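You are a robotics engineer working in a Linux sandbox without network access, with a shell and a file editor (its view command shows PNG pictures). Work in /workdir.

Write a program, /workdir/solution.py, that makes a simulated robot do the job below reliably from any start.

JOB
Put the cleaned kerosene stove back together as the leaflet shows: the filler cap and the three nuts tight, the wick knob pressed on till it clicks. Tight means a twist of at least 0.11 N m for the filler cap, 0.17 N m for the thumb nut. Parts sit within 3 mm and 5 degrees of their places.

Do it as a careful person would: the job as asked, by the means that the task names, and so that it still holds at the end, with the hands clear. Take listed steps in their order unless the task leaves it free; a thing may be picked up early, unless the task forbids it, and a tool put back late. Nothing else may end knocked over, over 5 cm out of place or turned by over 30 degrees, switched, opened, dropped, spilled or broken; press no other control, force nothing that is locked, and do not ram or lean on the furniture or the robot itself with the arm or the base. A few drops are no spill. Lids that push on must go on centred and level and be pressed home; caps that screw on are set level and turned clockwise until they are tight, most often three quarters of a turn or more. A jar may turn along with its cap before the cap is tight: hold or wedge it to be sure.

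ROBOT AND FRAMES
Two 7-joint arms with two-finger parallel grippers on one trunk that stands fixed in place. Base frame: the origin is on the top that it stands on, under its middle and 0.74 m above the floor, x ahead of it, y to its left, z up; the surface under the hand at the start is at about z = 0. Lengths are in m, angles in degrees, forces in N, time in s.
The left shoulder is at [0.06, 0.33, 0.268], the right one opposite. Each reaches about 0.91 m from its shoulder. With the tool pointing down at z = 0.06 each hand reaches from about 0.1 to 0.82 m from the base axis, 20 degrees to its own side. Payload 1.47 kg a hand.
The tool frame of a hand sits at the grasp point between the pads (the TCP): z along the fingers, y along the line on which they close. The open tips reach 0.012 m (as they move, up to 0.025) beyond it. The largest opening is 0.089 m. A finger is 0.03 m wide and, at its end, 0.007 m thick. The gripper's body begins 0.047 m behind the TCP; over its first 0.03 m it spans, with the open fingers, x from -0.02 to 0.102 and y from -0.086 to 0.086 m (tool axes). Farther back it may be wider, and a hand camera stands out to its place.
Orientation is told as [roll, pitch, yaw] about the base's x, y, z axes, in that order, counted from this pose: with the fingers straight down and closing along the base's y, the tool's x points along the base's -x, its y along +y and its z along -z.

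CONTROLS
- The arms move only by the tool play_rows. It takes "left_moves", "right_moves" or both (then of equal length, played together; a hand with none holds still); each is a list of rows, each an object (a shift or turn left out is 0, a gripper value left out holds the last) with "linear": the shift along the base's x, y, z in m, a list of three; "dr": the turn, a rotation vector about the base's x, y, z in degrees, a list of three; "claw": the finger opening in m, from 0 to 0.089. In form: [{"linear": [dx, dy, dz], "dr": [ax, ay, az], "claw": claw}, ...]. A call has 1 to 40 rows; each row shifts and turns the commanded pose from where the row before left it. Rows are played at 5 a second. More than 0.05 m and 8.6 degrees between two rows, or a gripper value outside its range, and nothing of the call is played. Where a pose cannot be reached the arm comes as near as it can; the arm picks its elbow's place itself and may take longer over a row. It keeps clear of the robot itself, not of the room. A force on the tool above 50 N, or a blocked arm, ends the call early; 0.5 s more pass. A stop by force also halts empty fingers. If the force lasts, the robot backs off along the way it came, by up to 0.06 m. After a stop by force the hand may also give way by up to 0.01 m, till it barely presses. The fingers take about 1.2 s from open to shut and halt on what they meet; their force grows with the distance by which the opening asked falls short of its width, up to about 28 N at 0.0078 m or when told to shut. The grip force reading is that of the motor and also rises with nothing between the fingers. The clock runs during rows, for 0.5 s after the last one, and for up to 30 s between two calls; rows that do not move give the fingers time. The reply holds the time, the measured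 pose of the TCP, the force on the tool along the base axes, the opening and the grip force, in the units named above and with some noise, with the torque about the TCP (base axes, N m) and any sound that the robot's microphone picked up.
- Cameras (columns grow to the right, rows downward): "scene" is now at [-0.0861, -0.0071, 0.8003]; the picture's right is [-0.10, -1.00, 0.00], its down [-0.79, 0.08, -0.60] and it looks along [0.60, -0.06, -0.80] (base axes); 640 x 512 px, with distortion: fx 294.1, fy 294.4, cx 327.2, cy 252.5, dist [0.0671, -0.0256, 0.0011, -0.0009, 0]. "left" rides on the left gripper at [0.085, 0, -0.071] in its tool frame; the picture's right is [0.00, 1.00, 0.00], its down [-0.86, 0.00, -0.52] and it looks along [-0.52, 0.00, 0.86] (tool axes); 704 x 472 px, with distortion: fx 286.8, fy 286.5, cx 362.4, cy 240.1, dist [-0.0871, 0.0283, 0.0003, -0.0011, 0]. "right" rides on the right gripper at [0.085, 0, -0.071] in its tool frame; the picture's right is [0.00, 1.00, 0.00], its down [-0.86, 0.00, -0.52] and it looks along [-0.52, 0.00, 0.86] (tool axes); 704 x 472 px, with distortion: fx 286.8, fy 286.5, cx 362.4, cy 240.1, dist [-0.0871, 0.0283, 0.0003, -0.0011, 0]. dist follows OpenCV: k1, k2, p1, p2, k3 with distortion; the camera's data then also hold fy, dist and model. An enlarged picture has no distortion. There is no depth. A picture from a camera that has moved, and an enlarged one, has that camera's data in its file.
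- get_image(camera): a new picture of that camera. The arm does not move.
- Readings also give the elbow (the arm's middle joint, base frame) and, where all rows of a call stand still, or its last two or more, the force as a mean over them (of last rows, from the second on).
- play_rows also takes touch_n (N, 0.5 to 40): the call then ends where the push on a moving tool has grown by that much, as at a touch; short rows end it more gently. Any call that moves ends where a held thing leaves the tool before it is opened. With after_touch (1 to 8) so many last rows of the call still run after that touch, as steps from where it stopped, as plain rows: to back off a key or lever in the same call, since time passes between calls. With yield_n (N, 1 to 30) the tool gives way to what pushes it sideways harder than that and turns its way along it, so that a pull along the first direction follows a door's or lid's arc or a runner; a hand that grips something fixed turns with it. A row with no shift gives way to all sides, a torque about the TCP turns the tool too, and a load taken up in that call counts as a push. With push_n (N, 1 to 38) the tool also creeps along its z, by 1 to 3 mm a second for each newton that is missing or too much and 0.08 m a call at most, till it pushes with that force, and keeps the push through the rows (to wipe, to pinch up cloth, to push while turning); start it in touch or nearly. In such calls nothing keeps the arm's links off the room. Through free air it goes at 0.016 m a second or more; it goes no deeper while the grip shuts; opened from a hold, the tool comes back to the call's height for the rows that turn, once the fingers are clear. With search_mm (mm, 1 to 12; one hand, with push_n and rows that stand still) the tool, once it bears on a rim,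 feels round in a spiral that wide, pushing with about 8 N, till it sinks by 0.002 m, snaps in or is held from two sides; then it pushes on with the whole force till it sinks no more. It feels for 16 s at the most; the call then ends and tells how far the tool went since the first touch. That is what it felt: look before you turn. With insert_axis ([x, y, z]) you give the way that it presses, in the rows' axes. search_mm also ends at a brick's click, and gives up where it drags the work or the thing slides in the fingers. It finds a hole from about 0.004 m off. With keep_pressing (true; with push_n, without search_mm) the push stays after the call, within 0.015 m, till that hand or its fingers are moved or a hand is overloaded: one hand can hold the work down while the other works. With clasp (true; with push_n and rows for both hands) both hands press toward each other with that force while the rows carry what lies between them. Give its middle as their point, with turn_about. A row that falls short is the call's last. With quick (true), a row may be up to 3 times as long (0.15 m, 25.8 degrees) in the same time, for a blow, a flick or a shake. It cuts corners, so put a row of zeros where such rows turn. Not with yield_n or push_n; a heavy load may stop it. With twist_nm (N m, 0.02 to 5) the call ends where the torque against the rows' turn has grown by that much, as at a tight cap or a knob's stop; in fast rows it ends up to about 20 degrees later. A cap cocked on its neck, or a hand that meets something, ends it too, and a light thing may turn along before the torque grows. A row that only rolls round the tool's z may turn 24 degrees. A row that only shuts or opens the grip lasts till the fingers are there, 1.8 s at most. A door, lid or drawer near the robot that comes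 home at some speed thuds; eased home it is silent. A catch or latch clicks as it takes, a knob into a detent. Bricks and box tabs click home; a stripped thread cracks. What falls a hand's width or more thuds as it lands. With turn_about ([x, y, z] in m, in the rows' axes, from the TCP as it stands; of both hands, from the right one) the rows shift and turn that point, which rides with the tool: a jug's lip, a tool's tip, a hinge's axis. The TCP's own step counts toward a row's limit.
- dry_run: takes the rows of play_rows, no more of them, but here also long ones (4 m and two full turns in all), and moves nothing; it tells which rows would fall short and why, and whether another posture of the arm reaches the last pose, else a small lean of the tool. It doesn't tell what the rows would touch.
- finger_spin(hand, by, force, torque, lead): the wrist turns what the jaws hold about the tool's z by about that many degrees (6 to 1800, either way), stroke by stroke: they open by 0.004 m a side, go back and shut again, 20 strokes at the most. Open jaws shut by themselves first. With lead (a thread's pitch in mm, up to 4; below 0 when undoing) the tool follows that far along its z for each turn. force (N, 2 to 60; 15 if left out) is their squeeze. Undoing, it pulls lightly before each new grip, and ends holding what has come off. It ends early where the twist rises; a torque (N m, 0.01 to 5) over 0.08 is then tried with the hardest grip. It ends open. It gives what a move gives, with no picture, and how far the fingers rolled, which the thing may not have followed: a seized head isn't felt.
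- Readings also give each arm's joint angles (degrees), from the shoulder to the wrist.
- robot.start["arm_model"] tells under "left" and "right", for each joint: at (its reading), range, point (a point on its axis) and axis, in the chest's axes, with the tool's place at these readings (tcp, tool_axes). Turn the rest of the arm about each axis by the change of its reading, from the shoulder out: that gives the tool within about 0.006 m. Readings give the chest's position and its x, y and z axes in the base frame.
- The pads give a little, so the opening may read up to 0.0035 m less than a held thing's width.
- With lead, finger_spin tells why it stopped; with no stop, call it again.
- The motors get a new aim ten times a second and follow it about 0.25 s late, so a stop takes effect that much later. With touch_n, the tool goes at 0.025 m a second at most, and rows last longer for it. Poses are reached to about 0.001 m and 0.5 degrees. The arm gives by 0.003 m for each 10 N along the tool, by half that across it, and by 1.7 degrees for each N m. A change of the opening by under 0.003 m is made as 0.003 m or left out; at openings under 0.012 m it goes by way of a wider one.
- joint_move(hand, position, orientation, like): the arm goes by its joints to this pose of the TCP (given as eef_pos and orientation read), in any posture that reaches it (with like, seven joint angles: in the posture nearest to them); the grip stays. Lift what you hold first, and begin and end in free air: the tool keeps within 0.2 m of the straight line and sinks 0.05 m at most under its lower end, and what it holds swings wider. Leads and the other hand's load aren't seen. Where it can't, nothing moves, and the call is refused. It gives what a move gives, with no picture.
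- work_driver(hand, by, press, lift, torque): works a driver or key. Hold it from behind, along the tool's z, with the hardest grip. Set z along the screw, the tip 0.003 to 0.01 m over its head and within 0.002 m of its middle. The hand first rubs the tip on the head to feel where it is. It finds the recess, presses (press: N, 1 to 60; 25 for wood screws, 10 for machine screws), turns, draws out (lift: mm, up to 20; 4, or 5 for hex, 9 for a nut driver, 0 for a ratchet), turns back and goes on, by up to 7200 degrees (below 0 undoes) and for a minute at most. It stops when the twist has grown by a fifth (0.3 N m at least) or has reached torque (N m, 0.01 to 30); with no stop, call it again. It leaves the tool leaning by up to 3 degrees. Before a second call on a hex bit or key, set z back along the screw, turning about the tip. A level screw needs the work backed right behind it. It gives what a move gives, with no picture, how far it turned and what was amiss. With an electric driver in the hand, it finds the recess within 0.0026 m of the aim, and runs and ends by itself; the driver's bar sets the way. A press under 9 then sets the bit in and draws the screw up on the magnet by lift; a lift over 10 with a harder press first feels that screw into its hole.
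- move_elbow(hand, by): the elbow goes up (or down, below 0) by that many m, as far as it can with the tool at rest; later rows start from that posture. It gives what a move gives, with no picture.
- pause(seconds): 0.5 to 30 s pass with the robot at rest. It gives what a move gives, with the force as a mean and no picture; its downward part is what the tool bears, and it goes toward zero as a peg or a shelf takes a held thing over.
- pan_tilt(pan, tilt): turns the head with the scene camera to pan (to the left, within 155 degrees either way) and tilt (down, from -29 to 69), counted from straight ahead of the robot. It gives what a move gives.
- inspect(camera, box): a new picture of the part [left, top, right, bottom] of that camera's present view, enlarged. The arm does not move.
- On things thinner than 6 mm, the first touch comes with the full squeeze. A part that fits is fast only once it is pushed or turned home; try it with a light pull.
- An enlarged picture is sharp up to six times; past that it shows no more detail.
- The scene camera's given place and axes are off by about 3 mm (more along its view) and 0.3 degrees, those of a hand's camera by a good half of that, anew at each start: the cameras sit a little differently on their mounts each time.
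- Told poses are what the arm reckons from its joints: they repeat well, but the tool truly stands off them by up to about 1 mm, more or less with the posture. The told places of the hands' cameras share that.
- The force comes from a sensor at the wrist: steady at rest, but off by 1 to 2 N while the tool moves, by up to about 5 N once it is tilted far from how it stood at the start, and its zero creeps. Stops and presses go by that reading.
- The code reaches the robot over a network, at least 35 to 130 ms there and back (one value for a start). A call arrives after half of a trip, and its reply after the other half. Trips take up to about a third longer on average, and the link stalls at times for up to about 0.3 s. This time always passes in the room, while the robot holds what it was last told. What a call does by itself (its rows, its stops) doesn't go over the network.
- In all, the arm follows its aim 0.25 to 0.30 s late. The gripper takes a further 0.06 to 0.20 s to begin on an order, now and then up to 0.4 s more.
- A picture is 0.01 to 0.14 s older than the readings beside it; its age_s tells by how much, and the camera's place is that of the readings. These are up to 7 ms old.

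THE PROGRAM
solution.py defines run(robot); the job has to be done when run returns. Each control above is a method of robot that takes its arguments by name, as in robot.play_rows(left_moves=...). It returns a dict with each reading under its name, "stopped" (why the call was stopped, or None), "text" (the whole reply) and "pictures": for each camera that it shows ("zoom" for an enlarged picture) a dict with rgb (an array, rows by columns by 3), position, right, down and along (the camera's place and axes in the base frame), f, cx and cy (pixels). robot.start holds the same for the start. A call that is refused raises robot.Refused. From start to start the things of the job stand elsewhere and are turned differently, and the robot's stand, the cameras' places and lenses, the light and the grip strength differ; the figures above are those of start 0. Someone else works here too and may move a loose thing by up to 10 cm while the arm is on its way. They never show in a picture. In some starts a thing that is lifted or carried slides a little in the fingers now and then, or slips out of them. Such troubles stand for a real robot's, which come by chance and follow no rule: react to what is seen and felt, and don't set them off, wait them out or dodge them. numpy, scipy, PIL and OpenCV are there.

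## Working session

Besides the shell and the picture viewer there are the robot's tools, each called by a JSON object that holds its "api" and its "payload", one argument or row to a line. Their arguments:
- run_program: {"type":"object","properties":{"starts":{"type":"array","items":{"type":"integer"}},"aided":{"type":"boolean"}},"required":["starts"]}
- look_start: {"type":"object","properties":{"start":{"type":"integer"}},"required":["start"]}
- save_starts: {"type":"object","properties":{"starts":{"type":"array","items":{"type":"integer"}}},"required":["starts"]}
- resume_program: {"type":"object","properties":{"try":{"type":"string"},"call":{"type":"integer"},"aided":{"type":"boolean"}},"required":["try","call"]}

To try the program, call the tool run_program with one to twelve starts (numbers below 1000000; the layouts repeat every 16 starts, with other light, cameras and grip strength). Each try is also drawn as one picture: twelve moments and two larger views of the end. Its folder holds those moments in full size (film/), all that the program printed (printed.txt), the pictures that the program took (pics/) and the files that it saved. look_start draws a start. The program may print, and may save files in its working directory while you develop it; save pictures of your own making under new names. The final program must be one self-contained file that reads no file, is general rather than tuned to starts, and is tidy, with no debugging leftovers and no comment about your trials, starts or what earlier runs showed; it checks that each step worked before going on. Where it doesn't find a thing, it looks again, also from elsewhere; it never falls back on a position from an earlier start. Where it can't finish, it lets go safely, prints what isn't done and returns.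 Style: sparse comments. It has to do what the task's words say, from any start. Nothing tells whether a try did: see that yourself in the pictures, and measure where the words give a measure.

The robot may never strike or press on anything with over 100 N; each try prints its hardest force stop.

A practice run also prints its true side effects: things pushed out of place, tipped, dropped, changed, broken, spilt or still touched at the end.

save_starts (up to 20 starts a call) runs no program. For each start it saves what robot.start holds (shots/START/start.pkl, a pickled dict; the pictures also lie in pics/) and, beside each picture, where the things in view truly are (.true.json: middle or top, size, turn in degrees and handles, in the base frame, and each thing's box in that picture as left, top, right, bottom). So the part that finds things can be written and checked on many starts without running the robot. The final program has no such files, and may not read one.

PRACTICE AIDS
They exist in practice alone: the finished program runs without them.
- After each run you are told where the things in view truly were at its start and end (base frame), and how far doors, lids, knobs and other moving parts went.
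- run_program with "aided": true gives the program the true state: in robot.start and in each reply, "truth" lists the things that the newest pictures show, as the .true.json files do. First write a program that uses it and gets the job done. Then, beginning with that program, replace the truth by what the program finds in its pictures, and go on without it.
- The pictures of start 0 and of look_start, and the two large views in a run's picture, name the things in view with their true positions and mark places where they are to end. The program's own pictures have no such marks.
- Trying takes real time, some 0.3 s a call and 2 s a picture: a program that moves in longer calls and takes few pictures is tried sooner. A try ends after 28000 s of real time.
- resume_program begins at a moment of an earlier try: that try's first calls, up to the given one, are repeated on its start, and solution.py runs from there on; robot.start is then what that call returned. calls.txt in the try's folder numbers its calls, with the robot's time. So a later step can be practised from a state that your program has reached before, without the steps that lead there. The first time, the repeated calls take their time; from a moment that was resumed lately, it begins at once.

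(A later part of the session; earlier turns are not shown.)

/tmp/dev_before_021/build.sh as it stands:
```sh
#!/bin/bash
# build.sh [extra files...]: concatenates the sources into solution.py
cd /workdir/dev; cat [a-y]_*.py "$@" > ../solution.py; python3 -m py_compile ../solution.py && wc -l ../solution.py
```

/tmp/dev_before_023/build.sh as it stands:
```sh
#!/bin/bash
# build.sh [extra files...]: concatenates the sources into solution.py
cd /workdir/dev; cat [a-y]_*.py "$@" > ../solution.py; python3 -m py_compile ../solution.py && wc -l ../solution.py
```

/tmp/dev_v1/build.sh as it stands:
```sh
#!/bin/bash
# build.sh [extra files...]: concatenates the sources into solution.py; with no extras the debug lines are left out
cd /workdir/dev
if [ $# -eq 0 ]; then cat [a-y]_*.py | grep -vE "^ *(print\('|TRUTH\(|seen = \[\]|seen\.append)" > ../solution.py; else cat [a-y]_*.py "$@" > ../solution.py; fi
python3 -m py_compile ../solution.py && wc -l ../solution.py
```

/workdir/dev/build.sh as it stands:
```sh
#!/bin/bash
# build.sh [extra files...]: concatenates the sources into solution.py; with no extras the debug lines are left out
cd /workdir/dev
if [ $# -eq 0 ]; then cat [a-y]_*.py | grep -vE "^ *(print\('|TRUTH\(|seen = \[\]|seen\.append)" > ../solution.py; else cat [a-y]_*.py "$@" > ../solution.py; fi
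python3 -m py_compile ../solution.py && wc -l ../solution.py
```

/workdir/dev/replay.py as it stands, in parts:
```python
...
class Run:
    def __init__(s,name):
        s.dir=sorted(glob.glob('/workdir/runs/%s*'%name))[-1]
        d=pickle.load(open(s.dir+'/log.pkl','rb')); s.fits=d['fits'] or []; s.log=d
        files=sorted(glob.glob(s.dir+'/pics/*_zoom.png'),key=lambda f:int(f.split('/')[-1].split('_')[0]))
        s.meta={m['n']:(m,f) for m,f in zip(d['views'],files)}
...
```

{"api": "run_program", "payload": {
  "starts": [96,97,98,99,100,101,102,103,104,105,106,107]
}}

```text
start 96: the program ran to its end; ended at 1913 s after 1093 calls; force stops 0; side effects: none; picture: runs/025_start96/film.png
truly, at the start (base frame, m): kerosene stove tank middle [0.447, 0.013, 0.094], turned 91.0 degrees; wick ring middle [0.516, -0.176, 0.029], turned -52.0 degrees; wick guide middle [0.517, -0.307, 0.027], turned -169.0 degrees; inner flame tube middle [0.656, -0.465, 0.021], turned 67.0 degrees; outer flame tube middle [0.368, -0.262, 0.042], turned -98.0 degrees; stove chimney middle [0.416, -0.467, 0.06], turned 104.0 degrees; stove top plate middle [0.468, 0.286, 0.035], turned 94.0 degrees; spacer post middle [0.596, -0.376, 0.064], turned 90.0 degrees; spacer post middle [0.596, -0.306, 0.064], turned 90.0 degrees; spacer post middle [0.596, -0.236, 0.064], turned 90.0 degrees; filler cap middle [0.607, 0.15, 0.013], turned 114.0 degrees; wick knob middle [0.633, 0.396, 0.017], turned 152.0 degrees; thumb nut middle [0.651, 0.254, 0.011], turned -132.0 degrees; thumb nut middle [0.562, 0.436, 0.009], turned 122.0 degrees; thumb nut middle [0.62, 0.2, 0.015], turned 91.0 degrees; stove leaflet middle [0.187, -0.044, 0.133], turned 85.0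 degrees
truly, at the end (base frame, m): kerosene stove tank middle [0.446, 0.015, 0.094], turned 93.0 degrees; wick ring middle [0.446, 0.015, 0.083], turned 36.0 degrees; wick guide middle [0.446, 0.015, 0.079], turned 73.0 degrees; inner flame tube middle [0.446, 0.015, 0.135], turned 57.0 degrees; outer flame tube middle [0.446, 0.016, 0.132], turned -47.0 degrees; stove chimney middle [0.447, 0.014, 0.113], turned 157.0 degrees; stove top plate middle [0.447, 0.015, 0.189], turned 93.0 degrees; spacer post middle [0.358, 0.011, 0.116], turned 150.0 degrees; spacer post middle [0.493, -0.059, 0.116], turned 124.0 degrees; spacer post middle [0.487, 0.093, 0.116], turned 66.0 degrees; filler cap middle [0.53, 0.019, 0.07], turned -165.0 degrees; wick knob middle [0.4, 0.086, 0.073], turned 89.0 degrees; thumb nut middle [0.486, 0.093, 0.183], turned -131.0 degrees; thumb nut middle [0.493, -0.059, 0.183], turned -180.0 degrees; thumb nut middle [0.358, 0.011, 0.183], turned 101.0 degrees; first stove board middle [0.481, -0.32, 0.019], turned 90.0 degrees
The stove is assembled.

start 97: the program ran to its end; ended at 1832 s after 1027 calls; force stops 0; side effects: none; picture: runs/025_start97/film.png
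truly, at the start (base frame, m): kerosene stove tank middle [0.549, 0.04, 0.094], turned 98.0 degrees; wick ring middle [0.618, -0.389, 0.031], turned 67.0 degrees; wick guide middle [0.537, -0.14, 0.027], turned -60.0 degrees; inner flame tube middle [0.611, -0.265, 0.043], turned -33.0 degrees; outer flame tube middle [0.435, -0.198, 0.042], turned -113.0 degrees; stove chimney middle [0.413, -0.384, 0.058], turned -29.0 degrees; stove top plate middle [0.521, 0.447, 0.025], turned -178.0 degrees; spacer post middle [0.668, -0.328, 0.064], turned 86.0 degrees; spacer post middle [0.673, -0.258, 0.064], turned 86.0 degrees; spacer post middle [0.677, -0.188, 0.064], turned 86.0 degrees; filler cap middle [0.556, 0.213, 0.013], turned -146.0 degrees; wick knob middle [0.418, 0.27, 0.017], turned 99.0 degrees; thumb nut middle [0.685, 0.216, 0.011], turned -71.0 degrees; thumb nut middle [0.622, 0.259, 0.015], turned 8.0 degrees; thumb nut middle [0.698, 0.433, 0.01], turned 49.0 degrees; first stove board middle [0.557, -0.266, 0.019], turned 86.0 degrees
truly, at the end (base frame, m): kerosene stove tank middle [0.549, 0.04, 0.094], turned 98.0 degrees; wick ring middle [0.55, 0.04, 0.083], turned 74.0 degrees; wick guide middle [0.549, 0.04, 0.079], turned -65.0 degrees; inner flame tube middle [0.55, 0.04, 0.135], turned 9.0 degrees; outer flame tube middle [0.55, 0.039, 0.132], turned -122.0 degrees; stove chimney middle [0.549, 0.039, 0.113], turned 29.0 degrees; stove top plate middle [0.55, 0.039, 0.189], turned 98.0 degrees; spacer post middle [0.602, -0.03, 0.116], turned 98.0 degrees; spacer post middle [0.462, 0.028, 0.116], turned 95.0 degrees; spacer post middle [0.582, 0.121, 0.116], turned 105.0 degrees; filler cap middle [0.632, 0.051, 0.07], turned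 -140.0 degrees; wick knob middle [0.498, 0.106, 0.073], turned 29.0 degrees; thumb nut middle [0.583, 0.121, 0.183], turned -31.0 degrees; thumb nut middle [0.462, 0.028, 0.183], turned 10.0 degrees; thumb nut middle [0.603, -0.03, 0.183], turned 40.0 degrees; second stove board middle [0.544, 0.357, 0.009], turned 88.0 degrees
wick knob: it is no longer there
thumb nut: the hand fell short of its goal
The stove is assembled.

start 98: the program ran to its end; ended at 1705 s after 961 calls; force stops 0; side effects: none; picture: runs/025_start98/film.png
truly, at the start (base frame, m): kerosene stove tank middle [0.543, 0.068, 0.094], turned 90.0 degrees; wick ring middle [0.676, -0.408, 0.027], turned -121.0 degrees; wick guide middle [0.515, -0.256, 0.027], turned -64.0 degrees; inner flame tube middle [0.413, -0.235, 0.043], turned 60.0 degrees; outer flame tube middle [0.413, -0.127, 0.039], turned -85.0 degrees; stove chimney middle [0.44, -0.391, 0.06], turned 164.0 degrees; stove top plate middle [0.493, 0.329, 0.035], turned 8.0 degrees; spacer post middle [0.657, -0.317, 0.064], turned 93.0 degrees; spacer post middle [0.654, -0.247, 0.064], turned 93.0 degrees; spacer post middle [0.651, -0.178, 0.064], turned 93.0 degrees; filler cap middle [0.664, 0.227, 0.016], turned 88.0 degrees; wick knob middle [0.673, 0.453, 0.017], turned 88.0 degrees; thumb nut middle [0.654, 0.331, 0.015], turned -144.0 degrees; thumb nut middle [0.7, 0.354, 0.01], turned 93.0 degrees; thumb nut middle [0.673, 0.396, 0.015], turned 88.0 degrees; stove leaflet middle [0.241, 0.152, 0.133], turned 90.0 degrees
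truly, at the end (base frame, m): kerosene stove tank middle [0.541, 0.066, 0.094], turned 88.0 degrees; wick guide middle [0.541, 0.066, 0.079], turned -64.0 degrees; inner flame tube middle [0.541, 0.065, 0.135], turned 111.0 degrees; outer flame tube middle [0.541, 0.065, 0.132], turned 180.0 degrees; stove chimney middle [0.541, 0.065, 0.113], turned 159.0 degrees; stove top plate middle [0.542, 0.065, 0.189], turned 88.0 degrees; spacer post middle [0.582, -0.012, 0.116], turned 158.0 degrees; spacer post middle [0.588, 0.141, 0.116], turned 61.0 degrees; spacer post middle [0.454, 0.069, 0.116], turned 74.0 degrees; filler cap middle [0.625, 0.062, 0.07], turned 103.0 degrees; wick knob middle [0.502, 0.14, 0.073], turned 18.0 degrees; thumb nut middle [0.588, 0.14, 0.183], turned -115.0 degrees; thumb nut middle [0.453, 0.069, 0.183], turned 117.0 degrees; thumb nut middle [0.582, -0.012, 0.183], turned 102.0 degrees; second stove board middle [0.549, 0.345, 0.009], turned 88.0 degrees; first stove board middle [0.54, -0.268, 0.019], turned 93.0 degrees
The stove is assembled.

start 99: the program ran to its end; ended at 1819 s after 1086 calls; force stops 0; side effects: none; picture: runs/025_start99/film.png
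truly, at the start (base frame, m): kerosene stove tank middle [0.54, 0.036, 0.094], turned -83.0 degrees; wick ring middle [0.59, -0.395, 0.029], turned 3.0 degrees; wick guide middle [0.512, -0.144, 0.027], turned -140.0 degrees; inner flame tube middle [0.67, -0.417, 0.022], turned 5.0 degrees; outer flame tube middle [0.424, -0.171, 0.042], turned 5.0 degrees; stove chimney middle [0.439, -0.401, 0.058], turned 29.0 degrees; stove top plate middle [0.468, 0.423, 0.031], turned -179.0 degrees; spacer post middle [0.668, -0.302, 0.064], turned 93.0 degrees; spacer post middle [0.664, -0.233, 0.064], turned 93.0 degrees; spacer post middle [0.659, -0.163, 0.064], turned 93.0 degrees; filler cap middle [0.699, 0.209, 0.008], turned -31.0 degrees; wick knob middle [0.688, 0.45, 0.017], turned 62.0 degrees; thumb nut middle [0.693, 0.366, 0.01], turned 110.0 degrees; thumb nut middle [0.619, 0.233, 0.015], turned -65.0 degrees; thumb nut middle [0.434, 0.27, 0.015], turned 132.0 degrees; stove leaflet middle [0.215, 0.01, 0.133], turned 85.0 degrees
truly, at the end (base frame, m): kerosene stove tank middle [0.54, 0.036, 0.094], turned -84.0 degrees; wick guide middle [0.541, 0.036, 0.079], turned -116.0 degrees; inner flame tube middle [0.54, 0.036, 0.135], turned -153.0 degrees; outer flame tube middle [0.541, 0.037, 0.132], turned -15.0 degrees; stove chimney middle [0.54, 0.037, 0.113], turned 101.0 degrees; stove top plate middle [0.541, 0.036, 0.189], turned 156.0 degrees; spacer post middle [0.488, 0.108, 0.116], turned 149.0 degrees; spacer post middle [0.505, -0.044, 0.116], turned 120.0 degrees; spacer post middle [0.628, 0.046, 0.116], turned 63.0 degrees; filler cap middle [0.457, 0.027, 0.07], turned -137.0 degrees; wick knob middle [0.59, -0.031, 0.073],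 turned 1.0 degrees; thumb nut middle [0.488, 0.107, 0.183], turned 132.0 degrees; thumb nut middle [0.505, -0.044, 0.183], turned -48.0 degrees; thumb nut middle [0.628, 0.046, 0.183], turned 164.0 degrees; second stove board middle [0.539, 0.355, 0.009], turned 84.0 degrees; first stove board middle [0.55, -0.254, 0.019], turned 93.0 degrees
The stove is assembled.

start 100: the program ran to its end; ended at 1583 s after 900 calls; force stops 0; side effects: none; picture: runs/025_start100/film.png
truly, at the start (base frame, m): kerosene stove tank middle [0.509, 0.07, 0.094], turned 81.0 degrees; wick ring middle [0.636, -0.334, 0.031], turned 41.0 degrees; wick guide middle [0.582, -0.116, 0.027], turned 93.0 degrees; inner flame tube middle [0.566, -0.211, 0.043], turned 93.0 degrees; outer flame tube middle [0.454, -0.12, 0.042], turned 110.0 degrees; stove chimney middle [0.47, -0.345, 0.061], turned 162.0 degrees; stove top plate middle [0.493, 0.42, 0.035], turned 83.0 degrees; spacer post middle [0.654, -0.262, 0.064], turned 93.0 degrees; spacer post middle [0.65, -0.192, 0.064], turned 93.0 degrees; spacer post middle [0.646, -0.122, 0.064], turned 93.0 degrees; filler cap middle [0.494, 0.274, 0.013], turned -140.0 degrees; wick knob middle [0.676, 0.523, 0.017], turned 109.0 degrees; thumb nut middle [0.649, 0.282, 0.015], turned -110.0 degrees; thumb nut middle [0.659, 0.407, 0.015], turned -156.0 degrees; thumb nut middle [0.651, 0.458, 0.015], turned 83.0 degrees; stove leaflet middle [0.216, 0.024, 0.133], turned 84.0 degrees
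truly, at the end (base frame, m): kerosene stove tank middle [0.509, 0.071, 0.094], turned 81.0 degrees; wick ring middle [0.509, 0.071, 0.083], turned 85.0 degrees; wick guide middle [0.51, 0.07, 0.079], turned -49.0 degrees; inner flame tube middle [0.509, 0.071, 0.135], turned 131.0 degrees; outer flame tube middle [0.509, 0.071, 0.132], turned 151.0 degrees; stove chimney middle [0.509, 0.071, 0.113], turned 159.0 degrees; stove top plate middle [0.509, 0.07, 0.189], turned -39.0 degrees; spacer post middle [0.421, 0.084, 0.116], turned 135.0 degrees; spacer post middle [0.54, -0.012, 0.116], turned 54.0 degrees; spacer post middle [0.564, 0.139, 0.116], turned 71.0 degrees; filler cap middle [0.592, 0.058, 0.07], turned 129.0 degrees; wick knob middle [0.478, 0.149, 0.073], turned 34.0 degrees; thumb nut middle [0.422, 0.084, 0.183], turned -97.0 degrees; thumb nut middle [0.541, -0.011, 0.183], turned -146.0 degrees; thumb nut middle [0.564, 0.139, 0.183], turned 83.0 degrees; second stove board middle [0.523, 0.417, 0.009], turned 83.0 degrees
thumb nut: it slipped out of the fingers
The stove is assembled.

start 101: the program ran to its end; ended at 1854 s after 1065 calls; force stops 0; side effects: none; picture: runs/025_start101/film.png
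truly, at the start (base frame, m): kerosene stove tank middle [0.531, -0.084, 0.094], turned 6.0 degrees; wick ring middle [0.477, -0.485, 0.031], turned 1.0 degrees; wick guide middle [0.636, -0.5, 0.024], turned -23.0 degrees; inner flame tube middle [0.539, -0.261, 0.043], turned -23.0 degrees; outer flame tube middle [0.355, -0.299, 0.042], turned 153.0 degrees; stove chimney middle [0.349, -0.452, 0.059], turned 61.0 degrees; stove top plate middle [0.417, 0.323, 0.03], turned 88.0 degrees; spacer post middle [0.608, -0.415, 0.064], turned 90.0 degrees; spacer post middle [0.607, -0.345, 0.064], turned 90.0 degrees; spacer post middle [0.607, -0.275, 0.064], turned 90.0 degrees; filler cap middle [0.509, 0.125, 0.016], turned -106.0 degrees; wick knob middle [0.64, 0.354, 0.017], turned 57.0 degrees; thumb nut middle [0.406, 0.179, 0.015], turned 123.0 degrees; thumb nut middle [0.6, 0.236, 0.015], turned 66.0 degrees; thumb nut middle [0.562, 0.105, 0.009], turned -112.0 degrees; stove leaflet middle [0.177, 0.031, 0.133], turned 91.0 degrees
truly, at the end (base frame, m): kerosene stove tank middle [0.532, -0.084, 0.094], turned 6.0 degrees; wick ring middle [0.531, -0.085, 0.083], turned 38.0 degrees; wick guide middle [0.531, -0.085, 0.079], turned 70.0 degrees; inner flame tube middle [0.532, -0.085, 0.135], turned -1.0 degrees; outer flame tube middle [0.531, -0.085, 0.132], turned -175.0 degrees; stove chimney middle [0.532, -0.084, 0.113], turned -171.0 degrees; stove top plate middle [0.532, -0.085, 0.189], turned -114.0 degrees; spacer post middle [0.612, -0.119, 0.116], turned 170.0 degrees; spacer post middle [0.46, -0.137, 0.116], turned 53.0 degrees; spacer post middle [0.522, 0.003, 0.116], turned 115.0 degrees; filler cap middle [0.541, -0.168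, 0.07], turned -154.0 degrees; wick knob middle [0.599, -0.035, 0.073], turned 3.0 degrees; thumb nut middle [0.612, -0.12, 0.183], turned -149.0 degrees; thumb nut middle [0.461, -0.136, 0.183], turned 59.0 degrees; thumb nut middle [0.522, 0.003, 0.183], turned 175.0 degrees; first stove board middle [0.492, -0.36, 0.019], turned 90.0 degrees
thumb nut: the fingers met something beside it
The stove is assembled.

start 102: the program ran to its end; ended at 1881 s after 1107 calls; force stops 0; side effects: none; picture: runs/025_start102/film.png
truly, at the start (base frame, m): kerosene stove tank middle [0.608, 0.014, 0.094], turned -10.0 degrees; wick ring middle [0.63, -0.459, 0.031], turned 26.0 degrees; wick guide middle [0.525, -0.193, 0.027], turned 154.0 degrees; inner flame tube middle [0.594, -0.312, 0.043], turned -79.0 degrees; outer flame tube middle [0.433, -0.268, 0.042], turned 121.0 degrees; stove chimney middle [0.48, -0.445, 0.061], turned -106.0 degrees; stove top plate middle [0.51, 0.392, 0.025], turned -16.0 degrees; spacer post middle [0.675, -0.379, 0.064], turned 91.0 degrees; spacer post middle [0.674, -0.309, 0.064], turned 91.0 degrees; spacer post middle [0.672, -0.239, 0.064], turned 91.0 degrees; filler cap middle [0.59, 0.208, 0.016], turned -5.0 degrees; wick knob middle [0.677, 0.414, 0.017], turned 81.0 degrees; thumb nut middle [0.653, 0.247, 0.015], turned 81.0 degrees; thumb nut middle [0.666, 0.318, 0.015], turned 175.0 degrees; thumb nut middle [0.67, 0.357, 0.015], turned 81.0 degrees; stove leaflet middle [0.259, 0.028, 0.133], turned 88.0 degrees
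truly, at the end (base frame, m): kerosene stove tank middle [0.608, 0.015, 0.094], turned -9.0 degrees; wick ring middle [0.608, 0.015, 0.083], turned 47.0 degrees; wick guide middle [0.607, 0.014, 0.079], turned 157.0 degrees; inner flame tube middle [0.608, 0.015, 0.135], turned -53.0 degrees; outer flame tube middle [0.609, 0.014, 0.132], turned 137.0 degrees; stove chimney middle [0.607, 0.014, 0.113], turned -28.0 degrees; stove top plate middle [0.609, 0.015, 0.189], turned 111.0 degrees; spacer post middle [0.525, -0.016, 0.116], turned 121.0 degrees; spacer post middle [0.675, -0.041, 0.116], turned 43.0 degrees; spacer post middle [0.621, 0.102, 0.116], turned -162.0 degrees; filler cap middle [0.594, -0.068, 0.07], turned 2.0 degrees; wick knob middle [0.686, 0.045, 0.073], turned 58.0 degrees; thumb nut middle [0.621, 0.102, 0.183], turned 118.0 degrees; thumb nut middle [0.525, -0.017, 0.183], turned 122.0 degrees; thumb nut middle [0.676, -0.041, 0.183], turned 28.0 degrees; second stove board middle [0.541, 0.321, 0.009], turned 81.0 degrees
The stove is assembled.

start 103: the program ran to its end; ended at 1605 s after 915 calls; force stops 0; side effects: none; picture: runs/025_start103/film.png
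truly, at the start (base frame, m): kerosene stove tank middle [0.528, 0.046, 0.094], turned 83.0 degrees; wick ring middle [0.695, -0.376, 0.031], turned 84.0 degrees; wick guide middle [0.615, -0.177, 0.027], turned -63.0 degrees; inner flame tube middle [0.603, -0.268, 0.043], turned 94.0 degrees; outer flame tube middle [0.491, -0.231, 0.042], turned 61.0 degrees; stove chimney middle [0.466, -0.348, 0.061], turned 0.0 degrees; stove top plate middle [0.476, 0.331, 0.035], turned -95.0 degrees; spacer post middle [0.691, -0.317, 0.064], turned 94.0 degrees; spacer post middle [0.686, -0.247, 0.064], turned 94.0 degrees; spacer post middle [0.681, -0.177, 0.064], turned 94.0 degrees; filler cap middle [0.641, 0.224, 0.016], turned -143.0 degrees; wick knob middle [0.646, 0.443, 0.017], turned -177.0 degrees; thumb nut middle [0.701, 0.211, 0.01], turned 66.0 degrees; thumb nut middle [0.655, 0.342, 0.015], turned -96.0 degrees; thumb nut middle [0.672, 0.401, 0.015], turned 90.0 degrees; stove leaflet middle [0.228, 0.16, 0.133], turned 90.0 degrees
truly, at the end (base frame, m): kerosene stove tank middle [0.528, 0.046, 0.094], turned 83.0 degrees; inner flame tube middle [0.528, 0.046, 0.135], turned 141.0 degrees; outer flame tube middle [0.529, 0.045, 0.132], turned 90.0 degrees; stove chimney middle [0.528, 0.046, 0.113], turned 43.0 degrees; stove top plate middle [0.528, 0.046, 0.189], turned -37.0 degrees; spacer post middle [0.441, 0.057, 0.116], turned -159.0 degrees; spacer post middle [0.562, -0.036, 0.116], turned 114.0 degrees; spacer post middle [0.581, 0.116, 0.116], turned 72.0 degrees; filler cap middle [0.611, 0.035, 0.07], turned -100.0 degrees; wick knob middle [0.495, 0.123, 0.073], turned 80.0 degrees; thumb nut middle [0.562, -0.035, 0.183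], turned 88.0 degrees; thumb nut middle [0.581, 0.116, 0.183], turned -79.0 degrees; thumb nut middle [0.44, 0.057, 0.183], turned 94.0 degrees; second stove board middle [0.55, 0.345, 0.009], turned 90.0 degrees; first stove board middle [0.573, -0.27, 0.019], turned 94.0 degrees; stove leaflet middle [0.228, 0.16, 0.133], turned 90.0 degrees
wick knob: it is no longer there
The stove is assembled.

start 104: the program ran to its end; ended at 1664 s after 894 calls; force stops 0; side effects: none; picture: runs/025_start104/film.png
truly, at the start (base frame, m): kerosene stove tank middle [0.486, 0.07, 0.094], turned 101.0 degrees; wick ring middle [0.553, -0.25, 0.031], turned -84.0 degrees; wick guide middle [0.544, -0.134, 0.027], turned 74.0 degrees; inner flame tube middle [0.633, -0.337, 0.043], turned 15.0 degrees; outer flame tube middle [0.37, -0.129, 0.042], turned -80.0 degrees; stove chimney middle [0.442, -0.328, 0.061], turned 91.0 degrees; stove top plate middle [0.466, 0.408, 0.035], turned 85.0 degrees; spacer post middle [0.615, -0.27, 0.064], turned 90.0 degrees; spacer post middle [0.615, -0.2, 0.064], turned 90.0 degrees; spacer post middle [0.615, -0.13, 0.064], turned 90.0 degrees; filler cap middle [0.606, 0.282, 0.016], turned 85.0 degrees; wick knob middle [0.625, 0.508, 0.017], turned 85.0 degrees; thumb nut middle [0.612, 0.339, 0.015], turned 85.0 degrees; thumb nut middle [0.508, 0.254, 0.007], turned -96.0 degrees; thumb nut middle [0.546, 0.543, 0.011], turned -117.0 degrees; stove leaflet middle [0.188, -0.02, 0.133], turned 94.0 degrees
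truly, at the end (base frame, m): kerosene stove tank middle [0.484, 0.068, 0.094], turned 100.0 degrees; wick ring middle [0.485, 0.068, 0.083], turned -167.0 degrees; wick guide middle [0.485, 0.069, 0.079], turned -50.0 degrees; inner flame tube middle [0.485, 0.069, 0.135], turned 89.0 degrees; outer flame tube middle [0.486, 0.068, 0.132], turned -80.0 degrees; stove chimney middle [0.484, 0.068, 0.113], turned 142.0 degrees; stove top plate middle [0.485, 0.068, 0.189], turned 100.0 degrees; spacer post middle [0.541, 0.001, 0.116], turned 117.0 degrees; spacer post middle [0.397, 0.053, 0.116], turned 73.0 degrees; spacer post middle [0.514, 0.152, 0.116], turned 63.0 degrees; filler cap middle [0.567, 0.083, 0.07], turned 124.0 degrees; wick knob middle [0.43, 0.133, 0.073], turned 18.0 degrees; thumb nut middle [0.514, 0.151, 0.183], turned 114.0 degrees; thumb nut middle [0.397, 0.053, 0.183], turned -132.0 degrees; thumb nut middle [0.54, 0.001, 0.183], turned 173.0 degrees; second stove board middle [0.496, 0.405, 0.009], turned 85.0 degrees
filler cap: it is no longer there
The stove is assembled.

start 105: the program ran to its end; ended at 1852 s after 1105 calls; force stops 0; side effects: none; picture: runs/025_start105/film.png
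truly, at the start (base frame, m): kerosene stove tank middle [0.521, 0.112, 0.094], turned -102.0 degrees; wick ring middle [0.543, -0.29, 0.031], turned -15.0 degrees; wick guide middle [0.591, -0.079, 0.025], turned -125.0 degrees; inner flame tube middle [0.464, -0.089, 0.043], turned 112.0 degrees; outer flame tube middle [0.419, -0.171, 0.042], turned -16.0 degrees; stove chimney middle [0.403, -0.33, 0.058], turned -31.0 degrees; stove top plate middle [0.513, 0.393, 0.035], turned 90.0 degrees; spacer post middle [0.653, -0.282, 0.064], turned 86.0 degrees; spacer post middle [0.657, -0.212, 0.064], turned 86.0 degrees; spacer post middle [0.662, -0.143, 0.064], turned 86.0 degrees; filler cap middle [0.663, 0.28, 0.016], turned 90.0 degrees; wick knob middle [0.663, 0.506, 0.017], turned 90.0 degrees; thumb nut middle [0.665, 0.337, 0.015], turned 90.0 degrees; thumb nut middle [0.665, 0.393, 0.015], turned 90.0 degrees; thumb nut middle [0.665, 0.449, 0.015], turned 90.0 degrees; stove leaflet middle [0.225, -0.006, 0.133], turned 81.0 degrees
truly, at the end (base frame, m): kerosene stove tank middle [0.52, 0.112, 0.094], turned -102.0 degrees; wick guide middle [0.52, 0.112, 0.079], turned 17.0 degrees; inner flame tube middle [0.52, 0.113, 0.135], turned 88.0 degrees; outer flame tube middle [0.519, 0.112, 0.132], turned 15.0 degrees; stove chimney middle [0.519, 0.113, 0.113], turned 40.0 degrees; stove top plate middle [0.519, 0.113, 0.189], turned 17.0 degrees; spacer post middle [0.493, 0.196, 0.116], turned 15.0 degrees; spacer post middle [0.461, 0.048, 0.116], turned 71.0 degrees; spacer post middle [0.605, 0.093, 0.116], turned -166.0 degrees; filler cap middle [0.437, 0.13, 0.07], turned 100.0 degrees; wick knob middle [0.545, 0.032, 0.073], turned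 1.0 degrees; thumb nut middle [0.493, 0.196, 0.183], turned 112.0 degrees; thumb nut middle [0.606, 0.094, 0.183], turned 102.0 degrees; thumb nut middle [0.461, 0.047, 0.183], turned 91.0 degrees; second stove board middle [0.543, 0.393, 0.009], turned 90.0 degrees; first stove board middle [0.542, -0.22, 0.019], turned 86.0 degrees
filler cap: it is no longer there
The stove is assembled.

start 106: the program ran to its end; ended at 2272 s after 1324 calls; force stops 0; side effects: none; picture: runs/025_start106/film.png
truly, at the start (base frame, m): kerosene stove tank middle [0.532, 0.016, 0.094], turned -83.0 degrees; wick ring middle [0.654, -0.412, 0.031], turned -95.0 degrees; wick guide middle [0.555, -0.17, 0.027], turned -49.0 degrees; inner flame tube middle [0.537, -0.325, 0.043], turned 136.0 degrees; outer flame tube middle [0.443, -0.31, 0.042], turned -56.0 degrees; stove chimney middle [0.47, -0.44, 0.061], turned 75.0 degrees; stove top plate middle [0.482, 0.367, 0.031], turned 161.0 degrees; spacer post middle [0.658, -0.356, 0.064], turned 92.0 degrees; spacer post middle [0.656, -0.286, 0.064], turned 92.0 degrees; spacer post middle [0.653, -0.216, 0.064], turned 92.0 degrees; filler cap middle [0.504, 0.191, 0.016], turned -86.0 degrees; wick knob middle [0.651, 0.403, 0.017], turned 89.0 degrees; thumb nut middle [0.595, 0.171, 0.015], turned 35.0 degrees; thumb nut middle [0.677, 0.242, 0.011], turned -154.0 degrees; thumb nut middle [0.679, 0.326, 0.011], turned 173.0 degrees; stove leaflet middle [0.234, -0.038, 0.133], turned 88.0 degrees
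truly, at the end (base frame, m): kerosene stove tank middle [0.531, 0.014, 0.094], turned -84.0 degrees; wick ring middle [0.531, 0.014, 0.083], turned 23.0 degrees; wick guide middle [0.532, 0.014, 0.079], turned 8.0 degrees; inner flame tube middle [0.531, 0.014, 0.135], turned 174.0 degrees; outer flame tube middle [0.532, 0.014, 0.132], turned -7.0 degrees; stove chimney middle [0.532, 0.013, 0.113], turned 153.0 degrees; stove top plate middle [0.531, 0.013, 0.189], turned 157.0 degrees; spacer post middle [0.619, 0.024, 0.116], turned 64.0 degrees; spacer post middle [0.479, 0.085, 0.116], turned 132.0 degrees; spacer post middle [0.496, -0.068, 0.116], turned 52.0 degrees; filler cap middle [0.447, 0.004, 0.07], turned -133.0 degrees; wick knob middle [0.581, -0.054, 0.073], turned 32.0 degrees; thumb nut middle [0.479, 0.084, 0.183], turned -25.0 degrees; thumb nut middle [0.618, 0.023, 0.183], turned -95.0 degrees; thumb nut middle [0.496, -0.067, 0.183], turned 174.0 degrees; first stove board middle [0.542, -0.305, 0.019], turned 92.0 degrees
top plate: it is not in its place
top plate: no hand can take it where it lies
top plate: it is not in its place
top plate: it is not in its place
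thumb nut: it is no longer there
The stove is assembled.

start 107: the program ran to its end; ended at 2016 s after 1169 calls; force stops 0; side effects: none; picture: runs/025_start107/film.png
truly, at the start (base frame, m): kerosene stove tank middle [0.631, 0.019, 0.094], turned -82.0 degrees; wick ring middle [0.627, -0.408, 0.029], turned 0.0 degrees; wick guide middle [0.592, -0.187, 0.027], turned 85.0 degrees; inner flame tube middle [0.628, -0.322, 0.043], turned 179.0 degrees; outer flame tube middle [0.419, -0.218, 0.042], turned -159.0 degrees; stove chimney middle [0.445, -0.395, 0.059], turned -18.0 degrees; stove top plate middle [0.52, 0.345, 0.035], turned 90.0 degrees; spacer post middle [0.68, -0.312, 0.064], turned 98.0 degrees; spacer post middle [0.67, -0.243, 0.064], turned 98.0 degrees; spacer post middle [0.66, -0.174, 0.064], turned 98.0 degrees; filler cap middle [0.546, 0.2, 0.013], turned 151.0 degrees; wick knob middle [0.7, 0.428, 0.014], turned 121.0 degrees; thumb nut middle [0.672, 0.289, 0.015], turned 90.0 degrees; thumb nut middle [0.536, 0.488, 0.009], turned 167.0 degrees; thumb nut middle [0.629, 0.489, 0.009], turned -69.0 degrees; stove leaflet middle [0.229, 0.026, 0.133], turned 94.0 degrees
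truly, at the end (base frame, m): kerosene stove tank middle [0.631, 0.019, 0.094], turned -82.0 degrees; wick ring middle [0.631, 0.018, 0.083], turned -2.0 degrees; wick guide middle [0.631, 0.017, 0.079], turned 22.0 degrees; inner flame tube middle [0.632, 0.018, 0.135], turned -152.0 degrees; outer flame tube middle [0.631, 0.019, 0.132], turned 129.0 degrees; stove chimney middle [0.631, 0.019, 0.113], turned 68.0 degrees; stove top plate middle [0.631, 0.018, 0.189], turned 38.0 degrees; spacer post middle [0.578, 0.089, 0.116], turned -164.0 degrees; spacer post middle [0.718, 0.031, 0.116], turned 137.0 degrees; spacer post middle [0.598, -0.063, 0.116], turned 25.0 degrees; filler cap middle [0.548, 0.008, 0.07], turned -96.0 degrees; wick knob middle [0.682, -0.048, 0.073], turned 25.0 degrees; thumb nut middle [0.577, 0.088, 0.183], turned 112.0 degrees; thumb nut middle [0.718, 0.031, 0.183], turned 63.0 degrees; thumb nut middle [0.598, -0.063, 0.183], turned -136.0 degrees; second stove board middle [0.55, 0.345, 0.009], turned 90.0 degrees
The stove is assembled.
```

```bash
cd /workdir
ls runs/025_start106 | head; ls runs/025_start106/pics | grep -c png; ls runs/025_start106/pics | grep png | sed 's/_zoom.png//' | sort -n | tr '\n' ' '
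```

```text
calls.txt
film
film.png
pics
printed.txt
solution.py
272
000_left.png 000_right.png 000_scene.png 007 008 015 017 021 026 029 034 037 041 045 048 049 051 053 055 056 057 058 060 061 062 064 065 066 067 068 070 071 072 074 075 077 078 080 081 082 083 085 086 087 088 090 091 097 107 108 109 114 115 116 146 147 151 160 161 163 167 168 169 183 188 235 279 321 322 328 338 339 340 344 345 346 359 360 364 372 373 374 378 379 380 395 396 399 407 408 409 414 415 416 428 429 432 441 442 443 447 448 449 461 462 467 475 476 477 481 482 483 497 498 501 509 510 511 529 530 533 541 542 543 563 564 567 569 572 575 586 587 588 607 608 614 616 618 621 630 631 632 635 636 637 656 657 662 664 666 667 669 671 674 675 678 681 682 685 687 690 695 697 699 700 703 705 706 710 712 715 718 726 727 728 731 732 733 753 754 757 759 762 763 766 768 770 771 774 776 777 780 783 786 789 798 799 800 817 818 821 823 827 828 831 833 835 836 839 841 842 845 847 850 853 861 862 863 867 868 869 880 881 885 894 895 896 913 917 961 1007 1034 1035 1038 1041 1044 1047 1056 1057 1058 1075 1079 1126 1178 1195 1196 1200 1203 1205 1208 1210 1211 1214 1216 1219 1222 1240 1242 1245 1248 1257 1258 1259 1276 1280 1325 1378 1379 1382 1384 1387 1388 
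```

View /workdir/runs/025_start106/film.png

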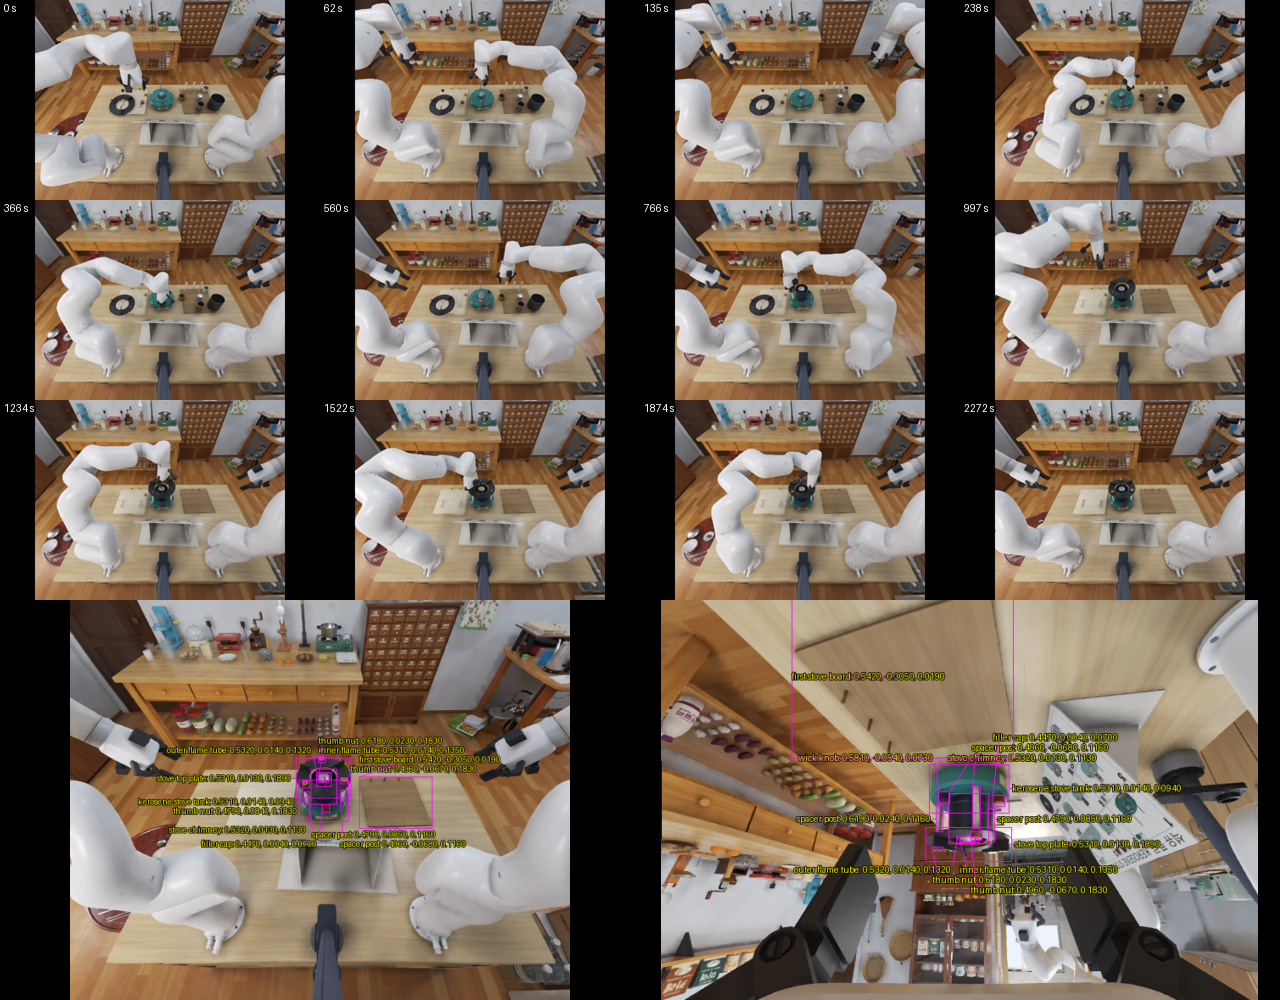

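```bash
cd /workdir; cmp solution.py /tmp/solution_v1.py && echo same; wc -l solution.py; cat runs/025_start106/printed.txt | head -50; grep -n "open(\|pickle\|truth\|np.load\|imread\|imwrite" solution.py
```

```text
same
1626 solution.py
top plate: it is not in its place
top plate: no hand can take it where it lies
top plate: it is not in its place
top plate: it is not in its place
thumb nut: it is no longer there
The stove is assembled.
```

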